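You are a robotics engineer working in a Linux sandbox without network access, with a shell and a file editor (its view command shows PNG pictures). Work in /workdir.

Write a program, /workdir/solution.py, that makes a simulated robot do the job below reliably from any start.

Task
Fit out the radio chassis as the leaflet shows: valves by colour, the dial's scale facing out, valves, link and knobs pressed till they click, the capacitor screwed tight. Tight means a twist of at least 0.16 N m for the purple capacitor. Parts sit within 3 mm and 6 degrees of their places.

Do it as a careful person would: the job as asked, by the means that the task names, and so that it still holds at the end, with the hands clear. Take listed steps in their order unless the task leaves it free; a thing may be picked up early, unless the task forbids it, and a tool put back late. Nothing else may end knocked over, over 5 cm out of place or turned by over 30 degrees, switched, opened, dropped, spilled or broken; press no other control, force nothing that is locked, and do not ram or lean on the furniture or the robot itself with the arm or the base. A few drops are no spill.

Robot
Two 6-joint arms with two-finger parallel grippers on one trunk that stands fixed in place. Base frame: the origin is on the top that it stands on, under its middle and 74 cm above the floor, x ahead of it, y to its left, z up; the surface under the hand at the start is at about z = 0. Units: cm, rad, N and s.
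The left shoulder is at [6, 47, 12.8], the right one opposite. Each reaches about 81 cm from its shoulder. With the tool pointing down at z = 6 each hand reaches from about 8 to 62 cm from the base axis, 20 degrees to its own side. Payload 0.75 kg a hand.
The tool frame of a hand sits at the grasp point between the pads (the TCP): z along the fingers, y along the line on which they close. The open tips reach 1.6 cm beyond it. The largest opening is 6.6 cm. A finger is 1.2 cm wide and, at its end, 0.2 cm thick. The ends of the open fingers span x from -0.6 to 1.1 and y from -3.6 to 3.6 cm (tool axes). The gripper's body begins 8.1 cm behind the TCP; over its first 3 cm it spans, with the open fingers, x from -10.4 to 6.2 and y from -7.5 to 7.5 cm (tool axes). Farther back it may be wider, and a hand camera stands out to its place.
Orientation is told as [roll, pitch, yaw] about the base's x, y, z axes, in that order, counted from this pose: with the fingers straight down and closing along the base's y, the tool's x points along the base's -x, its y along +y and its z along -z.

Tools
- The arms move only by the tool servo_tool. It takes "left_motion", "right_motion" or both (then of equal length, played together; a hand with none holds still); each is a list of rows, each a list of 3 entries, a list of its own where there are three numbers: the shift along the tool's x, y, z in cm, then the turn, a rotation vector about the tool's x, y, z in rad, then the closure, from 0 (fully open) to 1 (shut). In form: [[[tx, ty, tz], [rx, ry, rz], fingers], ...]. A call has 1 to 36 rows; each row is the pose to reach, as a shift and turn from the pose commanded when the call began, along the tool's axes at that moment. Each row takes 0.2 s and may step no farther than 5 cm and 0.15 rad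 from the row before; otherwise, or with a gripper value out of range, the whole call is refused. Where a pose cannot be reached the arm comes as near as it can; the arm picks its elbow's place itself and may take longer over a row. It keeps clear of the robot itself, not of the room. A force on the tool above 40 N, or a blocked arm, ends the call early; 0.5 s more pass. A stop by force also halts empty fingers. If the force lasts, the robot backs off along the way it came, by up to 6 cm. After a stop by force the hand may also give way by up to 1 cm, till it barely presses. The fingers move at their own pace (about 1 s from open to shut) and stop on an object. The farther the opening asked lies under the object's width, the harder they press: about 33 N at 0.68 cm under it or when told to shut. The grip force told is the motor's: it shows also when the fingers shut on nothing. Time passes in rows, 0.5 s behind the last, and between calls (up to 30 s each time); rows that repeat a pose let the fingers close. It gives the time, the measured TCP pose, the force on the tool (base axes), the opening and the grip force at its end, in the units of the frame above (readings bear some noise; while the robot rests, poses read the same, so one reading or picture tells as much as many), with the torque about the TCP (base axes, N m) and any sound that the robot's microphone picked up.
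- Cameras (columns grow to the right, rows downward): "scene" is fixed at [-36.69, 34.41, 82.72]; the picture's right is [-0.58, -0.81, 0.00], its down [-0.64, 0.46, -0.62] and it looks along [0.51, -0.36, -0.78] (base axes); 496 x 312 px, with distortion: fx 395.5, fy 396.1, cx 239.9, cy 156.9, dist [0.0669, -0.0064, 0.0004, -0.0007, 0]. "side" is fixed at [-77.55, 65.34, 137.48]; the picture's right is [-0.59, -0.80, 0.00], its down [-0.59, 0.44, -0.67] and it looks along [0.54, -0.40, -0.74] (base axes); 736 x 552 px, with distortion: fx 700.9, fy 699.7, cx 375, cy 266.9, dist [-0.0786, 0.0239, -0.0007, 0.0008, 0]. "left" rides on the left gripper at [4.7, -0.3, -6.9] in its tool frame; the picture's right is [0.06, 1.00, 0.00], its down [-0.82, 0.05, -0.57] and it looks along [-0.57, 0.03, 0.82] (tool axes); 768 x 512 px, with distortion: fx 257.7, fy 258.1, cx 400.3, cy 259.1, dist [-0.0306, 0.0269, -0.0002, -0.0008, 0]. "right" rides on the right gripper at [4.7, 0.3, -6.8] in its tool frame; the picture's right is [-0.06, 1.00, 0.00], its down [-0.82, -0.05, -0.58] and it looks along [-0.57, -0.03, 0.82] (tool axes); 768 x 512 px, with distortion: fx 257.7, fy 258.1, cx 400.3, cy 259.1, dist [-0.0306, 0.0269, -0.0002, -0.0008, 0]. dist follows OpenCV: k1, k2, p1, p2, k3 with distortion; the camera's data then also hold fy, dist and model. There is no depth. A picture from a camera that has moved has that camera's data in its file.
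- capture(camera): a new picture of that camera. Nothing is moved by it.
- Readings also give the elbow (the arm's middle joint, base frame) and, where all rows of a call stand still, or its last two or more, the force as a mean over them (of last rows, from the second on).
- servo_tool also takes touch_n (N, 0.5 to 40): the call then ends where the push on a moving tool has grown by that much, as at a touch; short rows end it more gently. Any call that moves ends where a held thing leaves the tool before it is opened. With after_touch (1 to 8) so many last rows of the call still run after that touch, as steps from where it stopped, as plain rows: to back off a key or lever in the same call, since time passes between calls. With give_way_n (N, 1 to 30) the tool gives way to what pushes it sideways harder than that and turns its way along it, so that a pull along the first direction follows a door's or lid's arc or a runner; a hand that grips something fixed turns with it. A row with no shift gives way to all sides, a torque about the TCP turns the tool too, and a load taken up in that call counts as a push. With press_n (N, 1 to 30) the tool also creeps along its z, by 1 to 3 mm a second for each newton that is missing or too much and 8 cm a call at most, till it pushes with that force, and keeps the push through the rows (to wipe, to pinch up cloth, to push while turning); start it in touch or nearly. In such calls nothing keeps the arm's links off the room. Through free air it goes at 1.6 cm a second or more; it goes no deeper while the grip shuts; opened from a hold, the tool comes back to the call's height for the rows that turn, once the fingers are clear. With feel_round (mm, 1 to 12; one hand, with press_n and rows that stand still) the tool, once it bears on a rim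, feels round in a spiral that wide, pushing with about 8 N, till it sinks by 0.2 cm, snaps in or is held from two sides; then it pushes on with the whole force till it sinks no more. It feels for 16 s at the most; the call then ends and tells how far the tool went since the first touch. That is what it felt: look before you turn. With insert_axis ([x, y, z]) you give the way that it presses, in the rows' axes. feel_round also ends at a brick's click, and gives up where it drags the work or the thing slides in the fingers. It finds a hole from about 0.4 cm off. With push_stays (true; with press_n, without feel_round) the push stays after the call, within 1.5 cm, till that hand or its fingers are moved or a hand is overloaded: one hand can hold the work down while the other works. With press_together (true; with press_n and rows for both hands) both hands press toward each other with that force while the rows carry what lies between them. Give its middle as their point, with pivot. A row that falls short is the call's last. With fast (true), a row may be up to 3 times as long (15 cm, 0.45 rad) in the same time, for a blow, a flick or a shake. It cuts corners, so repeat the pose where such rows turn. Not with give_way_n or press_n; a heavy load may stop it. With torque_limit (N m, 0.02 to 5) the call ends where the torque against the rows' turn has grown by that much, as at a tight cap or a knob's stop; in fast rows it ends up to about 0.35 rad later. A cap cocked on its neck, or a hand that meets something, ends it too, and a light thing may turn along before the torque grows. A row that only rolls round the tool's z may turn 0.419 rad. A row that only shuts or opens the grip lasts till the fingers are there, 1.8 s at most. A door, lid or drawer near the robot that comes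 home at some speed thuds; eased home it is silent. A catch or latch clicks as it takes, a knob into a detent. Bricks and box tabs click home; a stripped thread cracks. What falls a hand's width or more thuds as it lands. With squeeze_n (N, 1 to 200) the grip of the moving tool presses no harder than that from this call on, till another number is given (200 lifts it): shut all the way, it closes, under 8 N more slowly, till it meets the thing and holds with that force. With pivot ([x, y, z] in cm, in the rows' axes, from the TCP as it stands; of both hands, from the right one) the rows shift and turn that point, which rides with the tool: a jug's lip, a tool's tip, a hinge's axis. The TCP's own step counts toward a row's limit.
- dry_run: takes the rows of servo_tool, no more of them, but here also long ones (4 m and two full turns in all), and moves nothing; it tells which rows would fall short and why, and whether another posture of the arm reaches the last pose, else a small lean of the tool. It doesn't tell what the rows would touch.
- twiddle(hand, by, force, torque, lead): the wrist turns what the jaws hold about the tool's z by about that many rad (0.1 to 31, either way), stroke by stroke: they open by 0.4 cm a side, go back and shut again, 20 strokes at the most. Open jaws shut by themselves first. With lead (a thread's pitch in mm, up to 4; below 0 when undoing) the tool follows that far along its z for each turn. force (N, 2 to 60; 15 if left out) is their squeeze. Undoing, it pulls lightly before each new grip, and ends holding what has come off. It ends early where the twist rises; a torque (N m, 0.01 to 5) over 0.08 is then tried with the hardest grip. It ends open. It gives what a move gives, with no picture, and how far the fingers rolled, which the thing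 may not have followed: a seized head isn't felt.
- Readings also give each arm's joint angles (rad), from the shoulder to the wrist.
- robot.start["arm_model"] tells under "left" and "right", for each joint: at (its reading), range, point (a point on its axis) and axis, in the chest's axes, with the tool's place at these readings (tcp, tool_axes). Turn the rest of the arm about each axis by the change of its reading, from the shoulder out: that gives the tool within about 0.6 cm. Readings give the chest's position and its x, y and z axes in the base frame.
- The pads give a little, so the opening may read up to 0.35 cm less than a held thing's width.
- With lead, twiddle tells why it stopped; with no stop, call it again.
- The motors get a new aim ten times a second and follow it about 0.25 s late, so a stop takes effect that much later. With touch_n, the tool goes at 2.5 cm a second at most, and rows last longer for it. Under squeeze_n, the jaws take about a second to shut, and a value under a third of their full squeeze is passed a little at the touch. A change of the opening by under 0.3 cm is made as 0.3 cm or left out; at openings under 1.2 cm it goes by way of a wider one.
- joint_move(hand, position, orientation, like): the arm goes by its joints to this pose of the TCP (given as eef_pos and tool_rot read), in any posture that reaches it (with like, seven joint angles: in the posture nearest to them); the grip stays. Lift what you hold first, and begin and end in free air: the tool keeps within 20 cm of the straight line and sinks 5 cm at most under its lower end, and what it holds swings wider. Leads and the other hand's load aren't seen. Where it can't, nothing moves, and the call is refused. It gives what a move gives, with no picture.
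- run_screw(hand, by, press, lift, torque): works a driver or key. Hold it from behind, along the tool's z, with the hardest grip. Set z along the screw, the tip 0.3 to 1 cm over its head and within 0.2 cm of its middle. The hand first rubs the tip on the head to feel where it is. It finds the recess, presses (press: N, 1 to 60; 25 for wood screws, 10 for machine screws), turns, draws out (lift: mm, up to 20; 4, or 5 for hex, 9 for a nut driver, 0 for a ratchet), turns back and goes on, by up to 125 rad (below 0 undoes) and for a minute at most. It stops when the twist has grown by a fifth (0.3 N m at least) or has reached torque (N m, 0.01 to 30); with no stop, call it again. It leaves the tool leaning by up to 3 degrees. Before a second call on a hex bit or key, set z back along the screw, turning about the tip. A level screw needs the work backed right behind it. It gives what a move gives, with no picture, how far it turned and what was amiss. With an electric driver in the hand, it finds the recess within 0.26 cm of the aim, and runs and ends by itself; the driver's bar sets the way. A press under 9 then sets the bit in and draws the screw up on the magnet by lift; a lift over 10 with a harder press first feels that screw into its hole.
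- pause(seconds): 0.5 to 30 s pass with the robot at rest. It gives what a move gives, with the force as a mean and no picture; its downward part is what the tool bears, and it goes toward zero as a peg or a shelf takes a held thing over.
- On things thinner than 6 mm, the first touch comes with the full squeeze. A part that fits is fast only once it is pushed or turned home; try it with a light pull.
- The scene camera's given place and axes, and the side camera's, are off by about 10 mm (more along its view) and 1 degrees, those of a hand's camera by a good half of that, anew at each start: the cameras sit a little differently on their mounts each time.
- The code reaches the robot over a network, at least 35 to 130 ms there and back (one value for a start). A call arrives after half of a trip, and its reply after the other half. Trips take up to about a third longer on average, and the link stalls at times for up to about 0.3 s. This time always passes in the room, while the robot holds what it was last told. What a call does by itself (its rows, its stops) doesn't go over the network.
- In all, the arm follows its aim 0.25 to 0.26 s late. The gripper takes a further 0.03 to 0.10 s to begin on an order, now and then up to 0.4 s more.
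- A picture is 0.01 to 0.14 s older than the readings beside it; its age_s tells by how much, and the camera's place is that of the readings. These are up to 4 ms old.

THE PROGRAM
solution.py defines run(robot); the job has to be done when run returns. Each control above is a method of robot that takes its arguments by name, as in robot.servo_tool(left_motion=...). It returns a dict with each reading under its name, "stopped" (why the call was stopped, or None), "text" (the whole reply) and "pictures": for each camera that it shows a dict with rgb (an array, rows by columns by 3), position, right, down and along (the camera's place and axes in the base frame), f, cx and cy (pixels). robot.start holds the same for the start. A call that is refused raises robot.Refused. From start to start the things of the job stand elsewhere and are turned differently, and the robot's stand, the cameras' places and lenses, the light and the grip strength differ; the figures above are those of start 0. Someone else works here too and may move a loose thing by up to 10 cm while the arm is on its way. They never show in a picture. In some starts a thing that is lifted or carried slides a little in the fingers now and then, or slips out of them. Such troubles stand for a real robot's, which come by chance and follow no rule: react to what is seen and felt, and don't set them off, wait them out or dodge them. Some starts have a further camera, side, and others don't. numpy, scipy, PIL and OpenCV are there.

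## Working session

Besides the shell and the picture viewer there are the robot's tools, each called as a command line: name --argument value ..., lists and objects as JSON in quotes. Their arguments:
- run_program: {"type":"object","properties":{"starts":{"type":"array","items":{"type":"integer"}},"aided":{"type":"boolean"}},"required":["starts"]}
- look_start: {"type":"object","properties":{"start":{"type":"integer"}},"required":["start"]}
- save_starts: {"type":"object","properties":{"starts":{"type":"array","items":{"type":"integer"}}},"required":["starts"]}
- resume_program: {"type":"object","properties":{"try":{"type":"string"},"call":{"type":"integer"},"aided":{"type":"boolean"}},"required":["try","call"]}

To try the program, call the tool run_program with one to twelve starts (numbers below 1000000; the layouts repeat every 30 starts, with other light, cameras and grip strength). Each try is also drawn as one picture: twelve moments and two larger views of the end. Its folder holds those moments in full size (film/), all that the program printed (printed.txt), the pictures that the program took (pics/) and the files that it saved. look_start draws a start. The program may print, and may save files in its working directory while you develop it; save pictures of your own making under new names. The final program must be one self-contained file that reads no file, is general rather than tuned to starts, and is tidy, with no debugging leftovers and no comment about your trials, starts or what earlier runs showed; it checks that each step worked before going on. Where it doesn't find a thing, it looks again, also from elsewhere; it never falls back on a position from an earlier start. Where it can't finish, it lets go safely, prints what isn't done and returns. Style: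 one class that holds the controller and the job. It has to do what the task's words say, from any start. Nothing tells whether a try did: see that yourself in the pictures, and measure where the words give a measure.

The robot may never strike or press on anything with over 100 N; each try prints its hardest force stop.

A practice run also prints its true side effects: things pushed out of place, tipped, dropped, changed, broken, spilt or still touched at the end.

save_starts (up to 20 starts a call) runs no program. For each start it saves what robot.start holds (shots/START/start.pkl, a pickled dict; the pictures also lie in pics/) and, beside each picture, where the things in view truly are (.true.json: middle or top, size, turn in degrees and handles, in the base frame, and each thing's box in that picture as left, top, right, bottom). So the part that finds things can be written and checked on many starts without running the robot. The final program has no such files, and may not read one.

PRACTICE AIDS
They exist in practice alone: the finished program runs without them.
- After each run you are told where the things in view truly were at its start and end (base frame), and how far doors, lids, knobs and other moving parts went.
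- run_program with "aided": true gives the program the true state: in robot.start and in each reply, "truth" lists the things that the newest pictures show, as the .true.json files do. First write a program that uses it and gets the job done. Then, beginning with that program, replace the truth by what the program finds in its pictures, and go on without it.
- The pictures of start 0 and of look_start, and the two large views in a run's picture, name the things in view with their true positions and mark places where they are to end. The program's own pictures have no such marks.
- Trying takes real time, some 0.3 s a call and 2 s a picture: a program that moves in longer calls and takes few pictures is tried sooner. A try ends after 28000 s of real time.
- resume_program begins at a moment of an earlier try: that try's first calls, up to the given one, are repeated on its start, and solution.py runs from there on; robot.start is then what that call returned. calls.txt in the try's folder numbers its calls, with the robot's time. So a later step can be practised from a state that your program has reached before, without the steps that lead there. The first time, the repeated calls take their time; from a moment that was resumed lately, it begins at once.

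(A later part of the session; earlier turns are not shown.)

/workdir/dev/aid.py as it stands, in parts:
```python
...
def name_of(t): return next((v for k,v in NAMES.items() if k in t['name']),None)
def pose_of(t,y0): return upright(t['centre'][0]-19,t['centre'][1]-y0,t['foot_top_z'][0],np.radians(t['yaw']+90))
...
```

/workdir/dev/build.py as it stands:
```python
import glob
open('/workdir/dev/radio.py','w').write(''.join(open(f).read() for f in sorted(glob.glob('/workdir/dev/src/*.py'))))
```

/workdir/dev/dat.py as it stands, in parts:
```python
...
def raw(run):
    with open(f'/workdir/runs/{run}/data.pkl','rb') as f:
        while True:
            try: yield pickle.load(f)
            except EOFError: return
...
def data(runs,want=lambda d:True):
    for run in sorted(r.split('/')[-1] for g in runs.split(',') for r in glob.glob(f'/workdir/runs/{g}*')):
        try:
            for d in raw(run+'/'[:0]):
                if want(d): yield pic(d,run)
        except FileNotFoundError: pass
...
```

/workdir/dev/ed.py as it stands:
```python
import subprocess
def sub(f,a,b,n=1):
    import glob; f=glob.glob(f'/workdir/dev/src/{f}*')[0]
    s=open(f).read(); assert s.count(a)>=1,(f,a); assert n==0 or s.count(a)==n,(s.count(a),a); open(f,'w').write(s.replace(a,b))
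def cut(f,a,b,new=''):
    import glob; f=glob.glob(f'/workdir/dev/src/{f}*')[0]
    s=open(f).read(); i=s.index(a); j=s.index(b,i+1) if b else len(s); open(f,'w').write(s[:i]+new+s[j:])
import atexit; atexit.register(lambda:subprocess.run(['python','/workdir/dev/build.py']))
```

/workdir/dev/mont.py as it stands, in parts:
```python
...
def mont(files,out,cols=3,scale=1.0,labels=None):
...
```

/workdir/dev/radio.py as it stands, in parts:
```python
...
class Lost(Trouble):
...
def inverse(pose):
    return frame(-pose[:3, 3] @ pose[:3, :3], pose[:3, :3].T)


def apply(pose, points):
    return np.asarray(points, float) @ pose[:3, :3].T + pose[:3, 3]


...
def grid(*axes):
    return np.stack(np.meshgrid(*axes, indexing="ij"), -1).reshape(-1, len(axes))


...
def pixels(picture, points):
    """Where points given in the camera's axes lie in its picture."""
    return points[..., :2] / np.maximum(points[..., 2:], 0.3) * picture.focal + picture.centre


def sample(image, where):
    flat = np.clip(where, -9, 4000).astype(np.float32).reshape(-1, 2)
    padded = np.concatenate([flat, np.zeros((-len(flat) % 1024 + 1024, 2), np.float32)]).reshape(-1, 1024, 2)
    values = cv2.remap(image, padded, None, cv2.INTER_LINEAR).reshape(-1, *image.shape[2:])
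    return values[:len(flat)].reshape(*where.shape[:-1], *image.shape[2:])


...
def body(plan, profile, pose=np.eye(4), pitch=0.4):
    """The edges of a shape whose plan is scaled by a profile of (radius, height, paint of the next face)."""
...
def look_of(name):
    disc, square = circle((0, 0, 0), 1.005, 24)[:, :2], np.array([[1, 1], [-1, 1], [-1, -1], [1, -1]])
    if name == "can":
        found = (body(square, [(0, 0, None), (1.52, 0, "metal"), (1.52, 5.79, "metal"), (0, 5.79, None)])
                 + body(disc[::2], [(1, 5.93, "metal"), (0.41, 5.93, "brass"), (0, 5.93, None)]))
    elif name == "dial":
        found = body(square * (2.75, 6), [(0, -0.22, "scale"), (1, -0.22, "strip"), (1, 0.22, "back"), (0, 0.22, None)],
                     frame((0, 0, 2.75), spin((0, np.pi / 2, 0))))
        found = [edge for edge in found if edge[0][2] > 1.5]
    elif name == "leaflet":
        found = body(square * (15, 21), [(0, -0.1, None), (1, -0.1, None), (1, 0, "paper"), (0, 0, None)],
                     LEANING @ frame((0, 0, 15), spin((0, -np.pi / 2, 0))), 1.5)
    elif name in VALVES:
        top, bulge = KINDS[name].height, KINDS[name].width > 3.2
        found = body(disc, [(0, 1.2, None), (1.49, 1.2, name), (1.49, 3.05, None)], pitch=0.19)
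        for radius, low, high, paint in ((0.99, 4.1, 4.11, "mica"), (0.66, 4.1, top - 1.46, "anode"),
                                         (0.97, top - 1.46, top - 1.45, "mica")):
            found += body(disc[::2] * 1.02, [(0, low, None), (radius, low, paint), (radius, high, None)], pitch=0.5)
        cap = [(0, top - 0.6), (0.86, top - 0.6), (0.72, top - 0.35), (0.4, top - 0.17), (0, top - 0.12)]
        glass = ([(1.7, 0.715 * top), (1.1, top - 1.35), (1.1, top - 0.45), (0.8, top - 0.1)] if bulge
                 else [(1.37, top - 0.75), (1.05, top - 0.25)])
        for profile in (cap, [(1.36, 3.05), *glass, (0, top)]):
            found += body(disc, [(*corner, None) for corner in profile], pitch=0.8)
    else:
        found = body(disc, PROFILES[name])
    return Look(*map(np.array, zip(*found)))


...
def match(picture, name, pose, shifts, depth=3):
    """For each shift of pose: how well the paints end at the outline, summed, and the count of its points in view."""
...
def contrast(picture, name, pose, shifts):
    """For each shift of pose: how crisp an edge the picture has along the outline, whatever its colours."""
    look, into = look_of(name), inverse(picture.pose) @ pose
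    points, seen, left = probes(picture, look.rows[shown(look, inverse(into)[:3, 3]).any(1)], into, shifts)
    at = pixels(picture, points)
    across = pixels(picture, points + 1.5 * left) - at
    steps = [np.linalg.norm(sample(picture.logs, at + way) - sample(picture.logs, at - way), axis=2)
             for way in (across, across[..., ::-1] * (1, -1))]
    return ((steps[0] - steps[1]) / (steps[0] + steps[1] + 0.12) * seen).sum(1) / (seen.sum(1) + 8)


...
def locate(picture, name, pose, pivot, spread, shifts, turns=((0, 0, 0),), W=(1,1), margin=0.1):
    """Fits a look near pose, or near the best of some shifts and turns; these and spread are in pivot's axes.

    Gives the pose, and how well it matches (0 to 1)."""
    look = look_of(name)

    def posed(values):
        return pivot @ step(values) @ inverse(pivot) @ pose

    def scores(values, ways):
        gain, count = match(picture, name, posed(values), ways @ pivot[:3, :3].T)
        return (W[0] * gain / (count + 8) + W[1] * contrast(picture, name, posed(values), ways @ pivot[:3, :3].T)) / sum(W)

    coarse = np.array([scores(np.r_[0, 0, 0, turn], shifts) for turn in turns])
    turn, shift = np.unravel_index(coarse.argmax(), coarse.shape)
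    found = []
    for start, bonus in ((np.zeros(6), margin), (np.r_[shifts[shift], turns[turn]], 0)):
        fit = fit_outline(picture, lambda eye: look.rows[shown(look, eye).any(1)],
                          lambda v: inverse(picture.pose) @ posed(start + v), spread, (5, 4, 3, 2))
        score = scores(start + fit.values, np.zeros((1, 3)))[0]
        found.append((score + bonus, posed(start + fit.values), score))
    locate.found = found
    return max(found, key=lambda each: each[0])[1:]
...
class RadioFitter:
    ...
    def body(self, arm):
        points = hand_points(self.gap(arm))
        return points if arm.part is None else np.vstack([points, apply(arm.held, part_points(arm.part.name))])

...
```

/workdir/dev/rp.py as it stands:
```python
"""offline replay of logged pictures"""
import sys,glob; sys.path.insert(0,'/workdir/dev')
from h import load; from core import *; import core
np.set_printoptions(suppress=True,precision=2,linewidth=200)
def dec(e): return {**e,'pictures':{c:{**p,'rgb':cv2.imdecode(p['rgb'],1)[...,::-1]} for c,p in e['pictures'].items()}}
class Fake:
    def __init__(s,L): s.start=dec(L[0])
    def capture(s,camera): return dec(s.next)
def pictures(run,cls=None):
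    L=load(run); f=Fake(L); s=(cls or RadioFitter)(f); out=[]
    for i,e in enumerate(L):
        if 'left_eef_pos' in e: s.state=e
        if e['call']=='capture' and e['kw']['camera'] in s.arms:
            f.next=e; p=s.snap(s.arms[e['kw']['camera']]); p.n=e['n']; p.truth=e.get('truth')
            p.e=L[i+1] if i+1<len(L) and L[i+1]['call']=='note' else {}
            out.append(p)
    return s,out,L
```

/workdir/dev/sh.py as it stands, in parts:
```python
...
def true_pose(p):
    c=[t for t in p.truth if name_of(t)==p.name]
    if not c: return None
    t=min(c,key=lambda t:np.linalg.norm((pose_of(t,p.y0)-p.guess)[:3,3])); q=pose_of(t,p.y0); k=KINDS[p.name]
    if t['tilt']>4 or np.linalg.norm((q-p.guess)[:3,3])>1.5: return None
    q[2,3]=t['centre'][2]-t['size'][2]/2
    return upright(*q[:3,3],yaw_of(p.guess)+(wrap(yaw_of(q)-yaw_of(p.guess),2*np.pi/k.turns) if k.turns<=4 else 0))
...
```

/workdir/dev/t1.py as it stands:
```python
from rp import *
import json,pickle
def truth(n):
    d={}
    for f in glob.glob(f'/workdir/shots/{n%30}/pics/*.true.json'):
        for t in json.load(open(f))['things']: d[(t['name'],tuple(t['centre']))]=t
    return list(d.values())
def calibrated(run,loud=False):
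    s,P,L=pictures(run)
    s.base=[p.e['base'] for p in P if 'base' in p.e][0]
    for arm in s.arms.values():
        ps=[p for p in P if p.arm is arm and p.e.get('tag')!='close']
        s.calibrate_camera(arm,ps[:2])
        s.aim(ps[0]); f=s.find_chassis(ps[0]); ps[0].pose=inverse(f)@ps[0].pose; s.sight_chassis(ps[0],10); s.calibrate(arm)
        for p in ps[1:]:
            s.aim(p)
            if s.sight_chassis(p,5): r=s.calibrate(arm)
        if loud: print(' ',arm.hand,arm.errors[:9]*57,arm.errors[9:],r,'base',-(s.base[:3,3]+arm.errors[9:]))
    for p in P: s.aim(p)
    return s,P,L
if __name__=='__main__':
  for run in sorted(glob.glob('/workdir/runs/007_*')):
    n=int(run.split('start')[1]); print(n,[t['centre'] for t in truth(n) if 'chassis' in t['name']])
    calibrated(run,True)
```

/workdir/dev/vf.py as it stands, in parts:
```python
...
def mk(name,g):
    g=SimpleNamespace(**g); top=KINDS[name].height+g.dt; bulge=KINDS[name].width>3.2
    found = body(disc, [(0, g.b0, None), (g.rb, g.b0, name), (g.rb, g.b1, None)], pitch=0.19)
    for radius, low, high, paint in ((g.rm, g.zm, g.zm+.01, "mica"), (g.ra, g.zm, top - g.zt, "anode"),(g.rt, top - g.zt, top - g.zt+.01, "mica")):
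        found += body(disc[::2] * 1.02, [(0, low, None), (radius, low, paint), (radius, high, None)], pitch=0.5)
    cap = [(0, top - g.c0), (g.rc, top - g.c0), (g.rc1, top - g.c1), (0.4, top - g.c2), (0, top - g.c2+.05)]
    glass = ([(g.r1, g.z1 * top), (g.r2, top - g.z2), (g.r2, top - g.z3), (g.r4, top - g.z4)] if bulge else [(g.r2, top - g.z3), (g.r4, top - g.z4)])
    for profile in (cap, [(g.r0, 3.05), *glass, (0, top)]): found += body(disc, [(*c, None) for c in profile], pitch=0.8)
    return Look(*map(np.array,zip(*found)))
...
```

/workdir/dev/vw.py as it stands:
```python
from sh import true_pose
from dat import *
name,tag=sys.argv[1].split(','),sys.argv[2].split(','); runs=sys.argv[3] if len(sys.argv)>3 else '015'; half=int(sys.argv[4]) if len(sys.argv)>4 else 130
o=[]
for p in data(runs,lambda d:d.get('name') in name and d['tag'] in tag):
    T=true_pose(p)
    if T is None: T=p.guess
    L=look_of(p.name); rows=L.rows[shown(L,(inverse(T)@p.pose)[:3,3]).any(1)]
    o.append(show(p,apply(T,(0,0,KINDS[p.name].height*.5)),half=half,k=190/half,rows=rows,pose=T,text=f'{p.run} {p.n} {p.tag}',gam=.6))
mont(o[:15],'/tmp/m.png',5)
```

```bash
cd /workdir/dev; python - <<'E'
from ed import *
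cut('3w','''        found = body(disc, [(0, 1.2, None)''','''        for profile in (cap''','''        found = body(disc, [(0, 1.26, None), (1.47, 1.26, name), (1.47, 3.04, None)], pitch=0.19)
        for radius, low, high, paint in ((0.99, 4.08, 4.09, "mica"), (0.64, 4.08, top - 1.48, "anode"),
                                         (0.97, top - 1.48, top - 1.47, "mica")):
            found += body(disc[::2] * 1.02, [(0, low, None), (radius, low, paint), (radius, high, None)], pitch=0.5)
        cap = [(0, top - 0.65), (0.89, top - 0.65), (0.75, top - 0.35), (0.4, top - 0.15), (0, top - 0.1)]
        glass = ([(1.71, 0.717 * top), (1.09, top - 1.32), (1.09, top - 0.45), (0.88, top - 0.06)] if bulge
                 else [(1.39, top - 0.47), (1.03, top - 0.22)])
''')
sub('3w','[(1.36, 3.05), *glass','[(1.32, 3.04), *glass')
sub('3w','''    return ((steps[0] - steps[1]) / (steps[0] + steps[1] + 0.12) * seen).sum(1) / (seen.sum(1) + 8)''','''    return ((steps[0] - steps[1]) / (steps[0] + steps[1] + 0.12) * seen).sum(1), seen.sum(1)''')
cut('3w','''        gain, count = match(picture, name, posed''','''
    coarse =''','''        gain, count = sum(w * np.array(measure(picture, name, posed(values), ways @ pivot[:3, :3].T))
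                          for w, measure in zip(W, (match, contrast)))
        return gain / (count + 8 * sum(W))
''')
E
python vw.py dial close,low,over 015_start[12] 200; python lo2.py all "[(0,1),(1,2),(1,1)]"
```

```text
can   (0, 1) 113 still: score [0.33 0.46 0.54] err [0.02 0.11 0.16] false adv [0.22] | slid: ok 0.97 adv [0.17 0.24 0.3 ]
can   (1, 2) 113 still: score [0.28 0.44 0.52] err [0.02 0.07 0.24] false adv [0.02 0.28] | slid: ok 0.97 adv [0.18 0.31 0.38]
can   (1, 1) 113 still: score [0.24 0.44 0.51] err [0.02 0.1  0.16] false adv [] | slid: ok 0.96 adv [0.2  0.34 0.42]
capac (0, 1) 42 still: score [0.27 0.41 0.47] err [0.02 0.05 0.2 ] false adv [-0.01] | slid: ok 0.98 adv [0.12 0.18 0.24]
capac (1, 2) 42 still: score [0.2  0.38 0.49] err [0.02 0.08 0.12] false adv [] | slid: ok 0.98 adv [0.09 0.2  0.31]
capac (1, 1) 42 still: score [0.16 0.39 0.51] err [0.03 0.07 0.17] false adv [0.09] | slid: ok 0.98 adv [0.16 0.21 0.31]
link  (0, 1) 29 still: score [0.06 0.16 0.25] err [0.03 0.06 0.15] false adv [0.02 0.05 0.26] | slid: ok 0.97 adv [0.01 0.13 0.29]
link  (1, 2) 29 still: score [0.15 0.18 0.28] err [0.03 0.06 0.1 ] false adv [0.31] | slid: ok 1.0 adv [0.12 0.22 0.3 ]
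link  (1, 1) 29 still: score [0.11 0.22 0.32] err [0.02 0.07 0.16] false adv [0.   0.03 0.33] | slid: ok 0.93 adv [0.15 0.24 0.32]
red   (0, 1) 26 still: score [0.16 0.38 0.48] err [0.02 0.1  0.17] false adv [0.06 0.08] | slid: ok 0.88 adv [0.15 0.21 0.36]
red   (1, 2) 26 still: score [0.15 0.37 0.45] err [0.02 0.1  0.19] false adv [0.04 0.07 0.13] | slid: ok 0.92 adv [0.14 0.17 0.31]
red   (1, 1) 26 still: score [0.13 0.31 0.43] err [0.02 0.09 0.13] false adv [0.03 0.13] | slid: ok 0.88 adv [0.14 0.2  0.3 ]
yello (0, 1) 27 still: score [0.04 0.22 0.47] err [0.03 0.11 0.18] false adv [0.06 0.07 0.16] | slid: ok 0.89 adv [0.09 0.2  0.34]
yello (1, 2) 27 still: score [0.05 0.18 0.43] err [0.02 0.12 0.16] false adv [0.1  0.16] | slid: ok 0.85 adv [0.16 0.19 0.31]
yello (1, 1) 27 still: score [0.04 0.19 0.43] err [0.04 0.14 0.19] false adv [0.08 0.14 0.15] | slid: ok 0.81 adv [0.09 0.18 0.24]
green (0, 1) 27 still: score [0.19 0.33 0.47] err [0.02 0.12 0.22] false adv [0.1  0.13 0.22] | slid: ok 0.85 adv [0.23 0.3  0.35]
green (1, 2) 27 still: score [0.1  0.31 0.45] err [0.02 0.08 0.16] false adv [0.04 0.22 0.28] | slid: ok 0.85 adv [0.15 0.29 0.35]
green (1, 1) 27 still: score [0.05 0.27 0.43] err [0.02 0.09 0.22] false adv [0.1  0.23 0.24] | slid: ok 0.85 adv [0.14 0.29 0.35]
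blue  (0, 1) 30 still: score [0.2  0.41 0.46] err [0.02 0.07 0.21] false adv [] | slid: ok 1.0 adv [0.28 0.3  0.35]
blue  (1, 2) 30 still: score [0.21 0.37 0.46] err [0.04 0.1  0.14] false adv [] | slid: ok 0.97 adv [0.16 0.23 0.31]
blue  (1, 1) 30 still: score [0.22 0.37 0.44] err [0.02 0.08 0.21] false adv [] | slid: ok 0.97 adv [0.13 0.21 0.31]
white (0, 1) 29 still: score [0.11 0.17 0.28] err [0.07 0.13 0.15] false adv [0.06 0.08 0.12] | slid: ok 0.79 adv [0.06 0.11 0.25]
white (1, 2) 29 still: score [0.07 0.14 0.3 ] err [0.07 0.15 0.21] false adv [-0.04  0.04  0.06] | slid: ok 0.69 adv [0.06 0.09 0.23]
white (1, 1) 29 still: score [0.07 0.15 0.26] err [0.06 0.16 0.2 ] false adv [-0.02  0.04  0.04] | slid: ok 0.79 adv [0.05 0.1  0.21]
shiel (0, 1) 25 still: score [0.28 0.38 0.49] err [0.03 0.12 0.19] false adv [0.1] | slid: ok 0.88 adv [0.16 0.22 0.31]
shiel (1, 2) 25 still: score [0.16 0.34 0.39] err [0.03 0.14 0.2 ] false adv [0.03] | slid: ok 0.84 adv [0.04 0.14 0.24]
shiel (1, 1) 25 still: score [0.15 0.28 0.33] err [0.04 0.17 0.22] false adv [-0.05  0.02] | slid: ok 0.92 adv [0.08 0.12 0.21]
dial  (0, 1) 29 still: score [0.03 0.19 0.52] err [0.07 0.13 0.19] false adv [0.1  0.18 0.24] | slid: ok 0.66 adv [0.05 0.08 0.23]
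dial  (1, 2) 29 still: score [0.01 0.13 0.39] err [0.05 0.13 0.22] false adv [0.06 0.11 0.13] | slid: ok 0.66 adv [-0.01  0.06  0.23]
dial  (1, 1) 29 still: score [0.01 0.1  0.3 ] err [0.07 0.12 0.13] false adv [0.08 0.09 0.1 ] | slid: ok 0.66 adv [0.03 0.03 0.14]
knob  (0, 1) 76 still: score [0.06 0.13 0.5 ] err [0.02 0.05 0.15] false adv [0.01 0.06 0.45] | slid: ok 0.89 adv [0.08 0.25 0.42]
knob  (1, 2) 76 still: score [0.03 0.11 0.41] err [0.02 0.1  0.19] false adv [0.11 0.31] | slid: ok 0.92 adv [0.04 0.16 0.37]
knob  (1, 1) 76 still: score [0.02 0.07 0.35] err [0.02 0.09 0.15] false adv [0.59] | slid: ok 0.88 adv [0.07 0.14 0.34]
```

View /tmp/m.png

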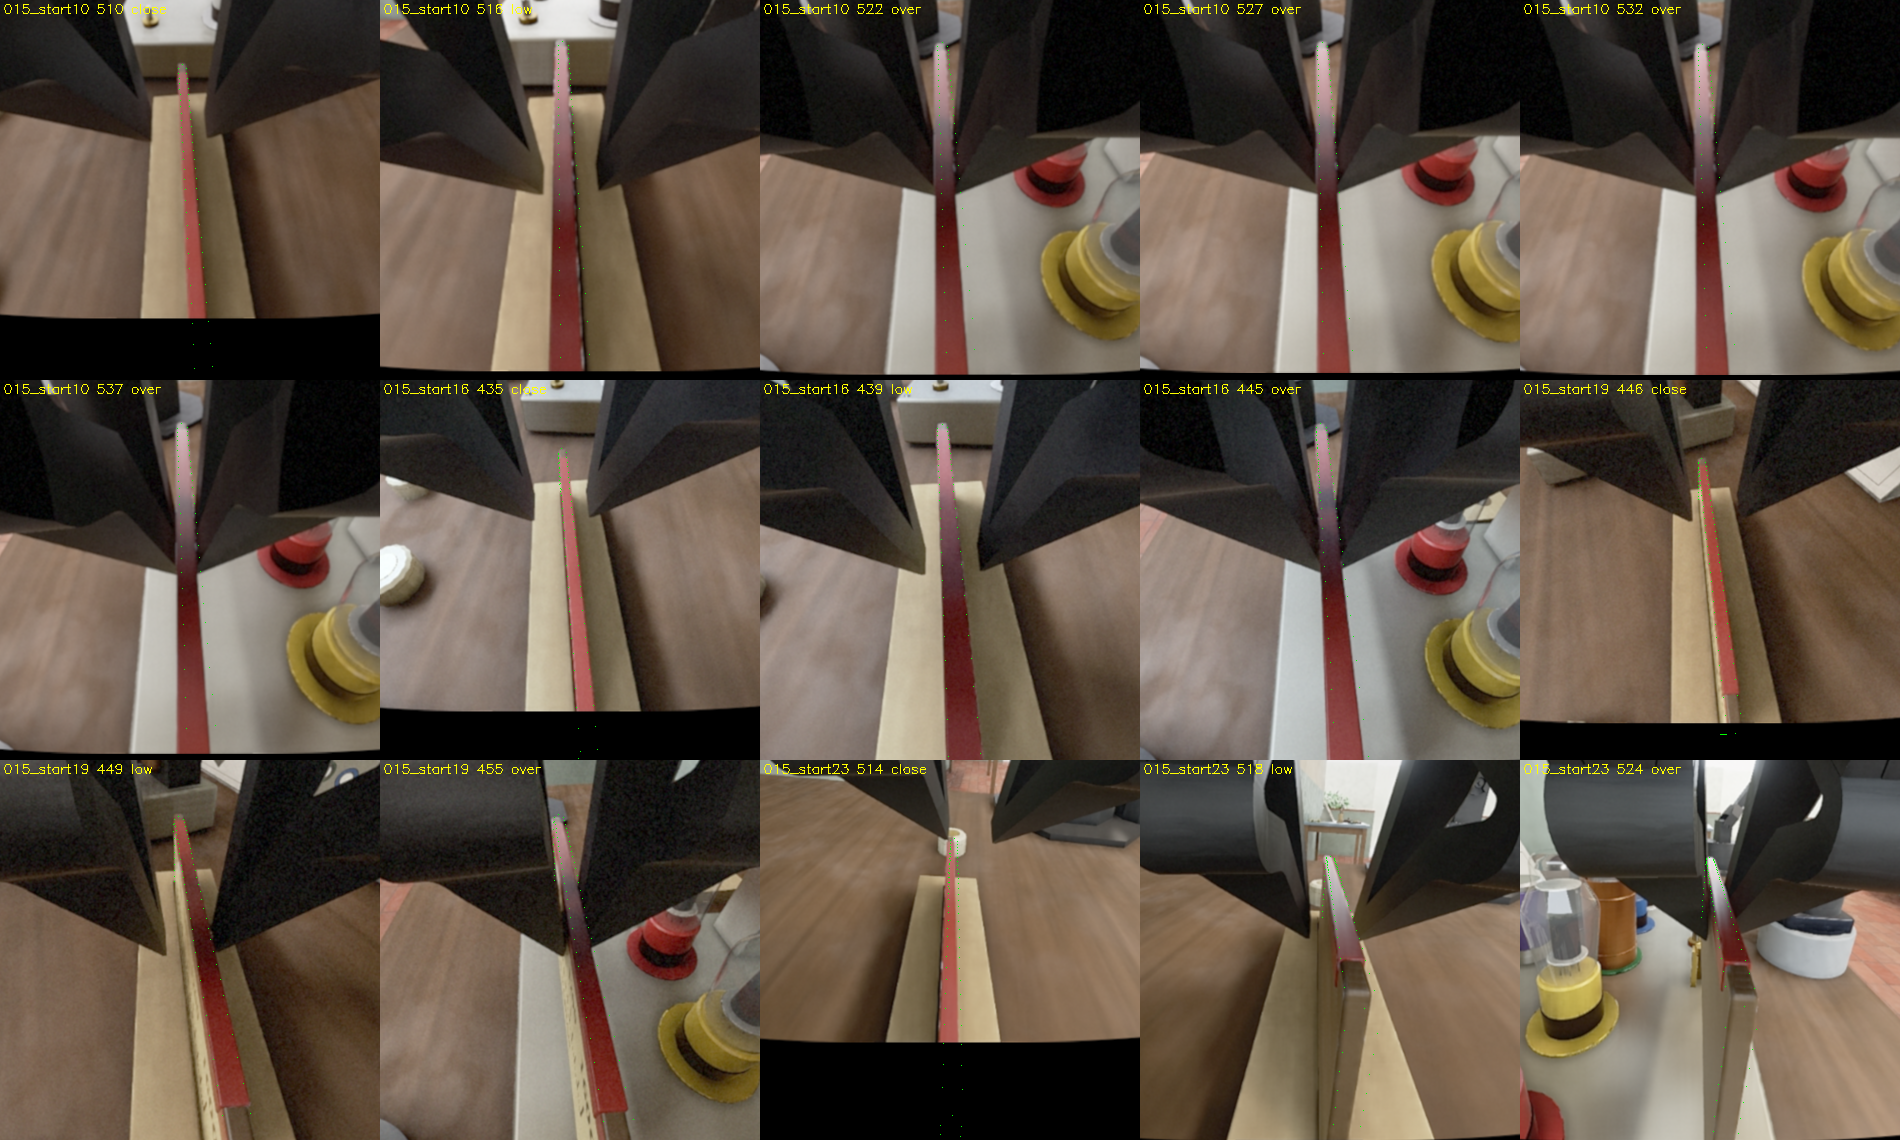

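```bash
cd /workdir/dev; cat > rd.py <<'E'
from dat import *
from sh import true_pose
o=[]
def rect(p,T,O,a,b,w,h):
    g=grid(np.arange(h[1],h[0],-.0125),np.arange(*w,.0125)); X=apply(T,O+g[:,:1]*b+g[:,1:]*a); n=len(np.arange(*w,.0125))
    im=sample(p.rgb,pixels(p,apply(inverse(p.pose),X))).reshape(-1,n,3); im=np.ascontiguousarray((255*(np.clip(im,0,255)/255)**.6).astype(np.uint8)[...,::-1])
    for x in(-6,-5.5,-5,0,5,5.5,6):
        im[::6,int((x-w[0])*80)]=(0,255,0)
    return im
I=np.eye(3)
for p in data('015',lambda d:d.get('name')=='dial' and d['tag'] in('home','close')):
    T=true_pose(p)
    if T is not None: o.append(rect(p,T,np.array([0,0,5.5]),I[1],I[0],(-7,7),(-.7,.7)))
o=o[:14]; c=[]
for p in data('015',lambda d:d['tag'] in('over','home') and d['name']=='knob'):
    t=[t for t in p.truth if name_of(t)=='dial']
    if t:
        T=pose_of(t[0],p.y0); T[2,3]=t[0]['centre'][2]-t[0]['size'][2]/2; e=(inverse(T)@p.pose)[:3,3]; pts=apply(inverse(p.pose)@T,[(0,-6,5.5),(0,6,5.5),(0,0,5.5)])
        if pts[:,2].min()>1 and sample(p.whole,pixels(p,pts)).min()>0: c.append((-abs(e[0])/np.linalg.norm(e-(0,0,5))**2,p,T,np.sign(e[0]))); c=sorted(c,key=lambda x:x[0])[:4]
for _,p,T,s in c: o.append(rect(p,T,np.array([.2*s,0,0]),I[1],I[2],(-7,7),(4.5,5.9)))
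mont(o,'/tmp/m.png',1,1)
E
python rd.py
```

```text
(no output)
```

View /tmp/m.png

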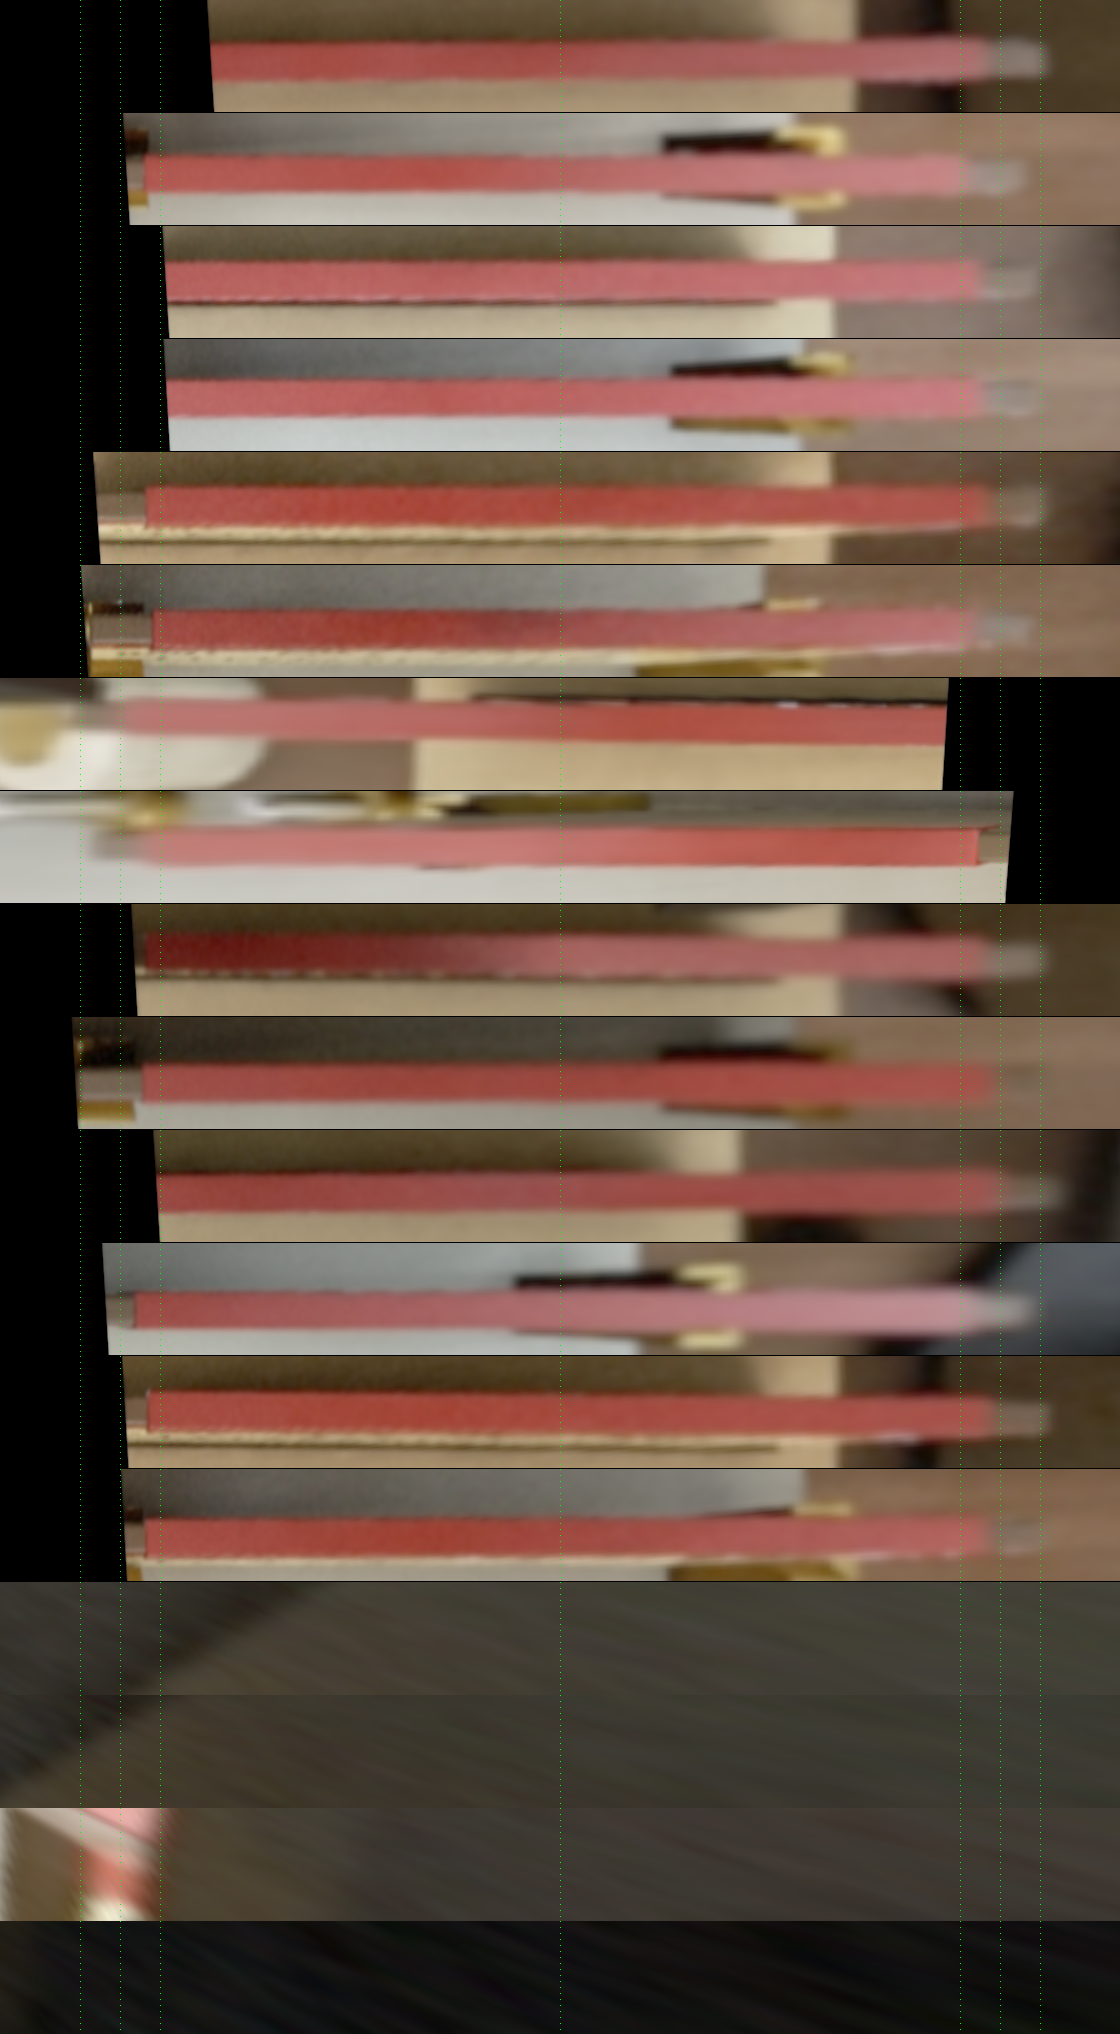

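```bash
cd /workdir/dev; python - <<'E'
from dat import *
for run in sorted(glob.glob('/workdir/runs/01[2345]*')):
    run=run.split('/')[-1]; last={}
    try: D=list(raw(run))
    except: continue
    first={}
    for d in D:
        for t in d['truth']:
            n=name_of(t) or t['name']; c=np.array(t['centre'])
            if d['tag']=='survey' and d['n']<45:
                if all(np.linalg.norm(c-x[0])>1 for x in first.get(n,[])): first.setdefault(n,[]).append([c,d['n']])
                continue
            if n not in first: continue
            m=min(first[n],key=lambda x:np.linalg.norm(c-x[0]))
            if np.linalg.norm(c-m[0])<0.7: m[1]=d['n']
            elif abs(c[2]-m[0][2])<.15 and not (abs(c[0]-19)<9.5 and abs(c[1]-d['y0'])<16):
                print(run,n,'seen at',c,'call',d['n'],'target',d.get('name'),d['tag'],'| was',m[0],'last seen there',m[1]); first[n].append([c,d['n']])
E
grep -h "MOVED" ../runs/01[2-5]*/say.txt
```

```text
014_start2 capacitor seen at [ 26.2 -27.9   3. ] call 169 target capacitor close | was [ 24.1 -37.5   3. ] last seen there 163
015_start10 shield seen at [ 5.2 20.5  3.3] call 468 target shield close | was [ 5.  15.4  3.3] last seen there 463
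015_start16 shield seen at [ 3.6 27.4  3.3] call 387 target shield close | was [11.9 28.3  3.3] last seen there 382
015_start23 can seen at [ 33.2 -13.8   2.9] call 44 target can close | was [ 27.8 -11.3   2.9] last seen there 44
015_start4 capacitor seen at [ 22.3 -37.7   3. ] call 140 target capacitor close | was [ 27.1 -40.6   3. ] last seen there 135
015_start4 capacitor seen at [ 19.6 -36.2   3. ] call 144 target None survey | was [ 22.3 -37.7   3. ] last seen there 140
   MOVED capacitor False [  5.1 -37.5   0. ] [  7.2 -27.9   0. ]
   MOVED capacitor False [6.8 0.5 6.6] [-3.3 -9.7  4.2]
   MOVED capacitor False [6.9 0.5 6.6] [-3.2 -9.5  4.2]
   MOVED capacitor False [6.7 0.4 6.4] [-3.  -9.6  4.2]
   MOVED shield False [-14.   15.4   0. ] [-13.8  20.5   0. ]
   MOVED shield False [-7.1 28.3  0. ] [-15.4  27.4   0. ]
   MOVED can False [ 10.8 -30.3   0. ] [ 14.2 -23.8   0. ]
   MOVED capacitor False [  8.1 -40.6   0. ] [  3.3 -37.7   0. ]
```

```bash
cd /workdir/dev; python - <<'E'
from dat import *
import t1,collections
R=collections.defaultdict(list)
for n in range(30):
    for t in t1.truth(n):
        if not name_of(t): R[t['name']].append((*t['centre'],*t['size'],t['yaw']))
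for k,v in R.items(): v=np.array(v); print(k,len(v),v.min(0),v.max(0))
E
sed -n '/knob/,$p' ../runs/015_start19/say.txt | tail -40 | cut -c1-220; sed -n 545,575p ../runs/015_start19/calls.txt | cut -c1-200
```

```text
radio chassis 19 [ 19.    0.    4.6  32.   19.    9.2 -90. ] [ 19.   10.    4.6  32.   19.    9.2 -90. ]
radio leaflet 21 [  42.   -11.    13.3   42.    19.3   26.5 -104. ] [ 49.7   7.6  13.3  42.   19.3  26.5 -77. ]
valve block 9 [  19.4   29.1    1.    18.    11.6    2.  -124. ] [ 27.2  40.7   1.   18.   11.6   2.  -80. ]
radio loudspeaker 6 [ 53.   48.    3.4  15.   15.    6.8 -75. ] [ 53.   53.    3.4  15.   15.    6.8 -75. ]
dial block 5 [ 16.  -32.8   1.   14.4   4.4   2.  -84. ] [ 20.4 -17.5   1.   14.4   4.4   2.  -66. ]
   HOME knob [0. 0. 0.] yaw 42.0 tilt 0
STEP 12 knob call 507
PLAN knob right lean -0.30 yaw 98/-135 cost 3.0 from [-16.9 -20.7   0. ] call 511 t 714 cpu 1.1/20
   held lifted true-est in tool [-0.03  0.03 -0.07] tilt 1 gap 2.67 true [-17.  -20.6   5.3]
   refer 44 0.70 shift [-0.02 -0.14 -0.15] rot [-0.18  0.08  0.13]
   held over true-est in tool [-0.12 -0.04 -0.11] tilt 0 gap 2.67 true [-6.4 -8.5  7. ]
   refer 49 0.71 shift [-0.04  0.01 -0.03] rot [-0.11  0.01 -0.2 ]
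   held over true-est in tool [ 0.07  0.11 -0.07] tilt 0 gap 2.67 true [-6.1 -8.2  7.1]
      sink True to 5.6 off [ 0.07 -0.14] z 5.71
      press 8 [ 0.05 -0.13  0.99] [1.4, 5.2, 8.7]
      press 13 [ 0.04 -0.12  0.96] [0.9, 7.0, 14.9]
      press 17 [ 0.03 -0.11  0.92] [1.7, 7.9, 17.2]
      press 21 [ 0.03 -0.11  0.88] [1.5, 6.5, 20.7]
      press 25 [ 0.02 -0.13  0.06] [3.5, 17.2, 14.4]
   HEARD 540 snap
      press 29 [ 0.05 -0.12 -0.18] [0.9, 7.4, 32.0]
      press 4 [ 0.01 -0.11 -0.19] [-0.4, 0.2, 10.7]
   seat True [ 0.01 -0.11 -0.19] force [-0.4, 0.2, 10.7]
   refer 51 0.75 shift [ 0.03  0.01 -0.01] rot [-0.19 -0.04  0.04]
   HOME knob [0. 0. 0.] yaw 26.0 tilt 0
STEP 13 knob call 544
PLAN knob right lean -0.30 yaw 106/-120 cost 3.5 from [ -8.  -34.3   0. ] call 551 t 757 cpu 0.7/22
TROUBLE 566 Lost('the knob is not in the fingers') gap 0.0
LOOK knob 1 Lost('the knob is not in the fingers')
PLAN knob right lean 0.40 yaw -74/60 cost 4.1 from [ -8.  -34.3   0. ] call 593 t 792 cpu 0.9/23
TROUBLE 607 Lost('the knob is not in the fingers') gap 0.0
LOOK knob 2 Lost('the knob is not in the fingers')
PLAN knob right lean 0.40 yaw -74/60 cost 4.1 from [ -8.  -34.3   0. ] call 634 t 823 cpu 1.0/24
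TROUBLE 648 Lost('the knob is not in the fingers') gap 0.0
LOOK knob 3 Lost('the knob is not in the fingers')
PLAN knob right lean 0.40 yaw -74/60 cost 4.1 from [ -8.  -34.3   0. ] call 675 t 854 cpu 0.9/26
TROUBLE 689 Lost('the knob is not in the fingers') gap 0.0
LOOK knob 4 Lost('the knob is not in the fingers')
PLAN knob right lean 0.40 yaw -74/60 cost 4.1 from [ -8.  -34.3   0. ] call 716 t 884 cpu 1.0/27
TROUBLE 730 Lost('the knob is not in the fingers') gap 0.0
LOOK knob 5 Lost('the knob is not in the fingers')
PLAN knob right lean 0.40 yaw -74/60 cost 4.1 from [ -8.  -34.3   0. ] call 757 t 915 cpu 0.9/28
TROUBLE 771 Lost('the knob is not in the fingers') gap 0.0
LOOK knob 6 Lost('the knob is not in the fingers')
END t 949.7 calls 780 cpu 28.821281726 fitted 13
545 757.3 s dry_run
546 757.4 s dry_run
547 757.4 s dry_run
548 757.5 s dry_run
549 757.6 s dry_run
550 757.7 s dry_run
551 757.8 s dry_run
552 758.8 s servo_tool
553 766.6 s servo_tool
554 767.7 s servo_tool
555 767.8 s capture
556 769.9 s servo_tool
557 770.7 s servo_tool
558 771.4 s servo_tool
559 772.2 s servo_tool
560 773.0 s servo_tool
561 773.0 s capture
562 773.8 s servo_tool
563 774.5 s servo_tool
564 775.3 s servo_tool
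565 776.0 s servo_tool
566 777.6 s servo_tool
567 779.1 s servo_tool
568 780.7 s servo_tool
569 787.3 s servo_tool
570 787.3 s capture
571 789.7 s servo_tool
572 789.8 s capture
573 792.1 s servo_tool
574 792.2 s capture
575 792.7 s dry_run
```

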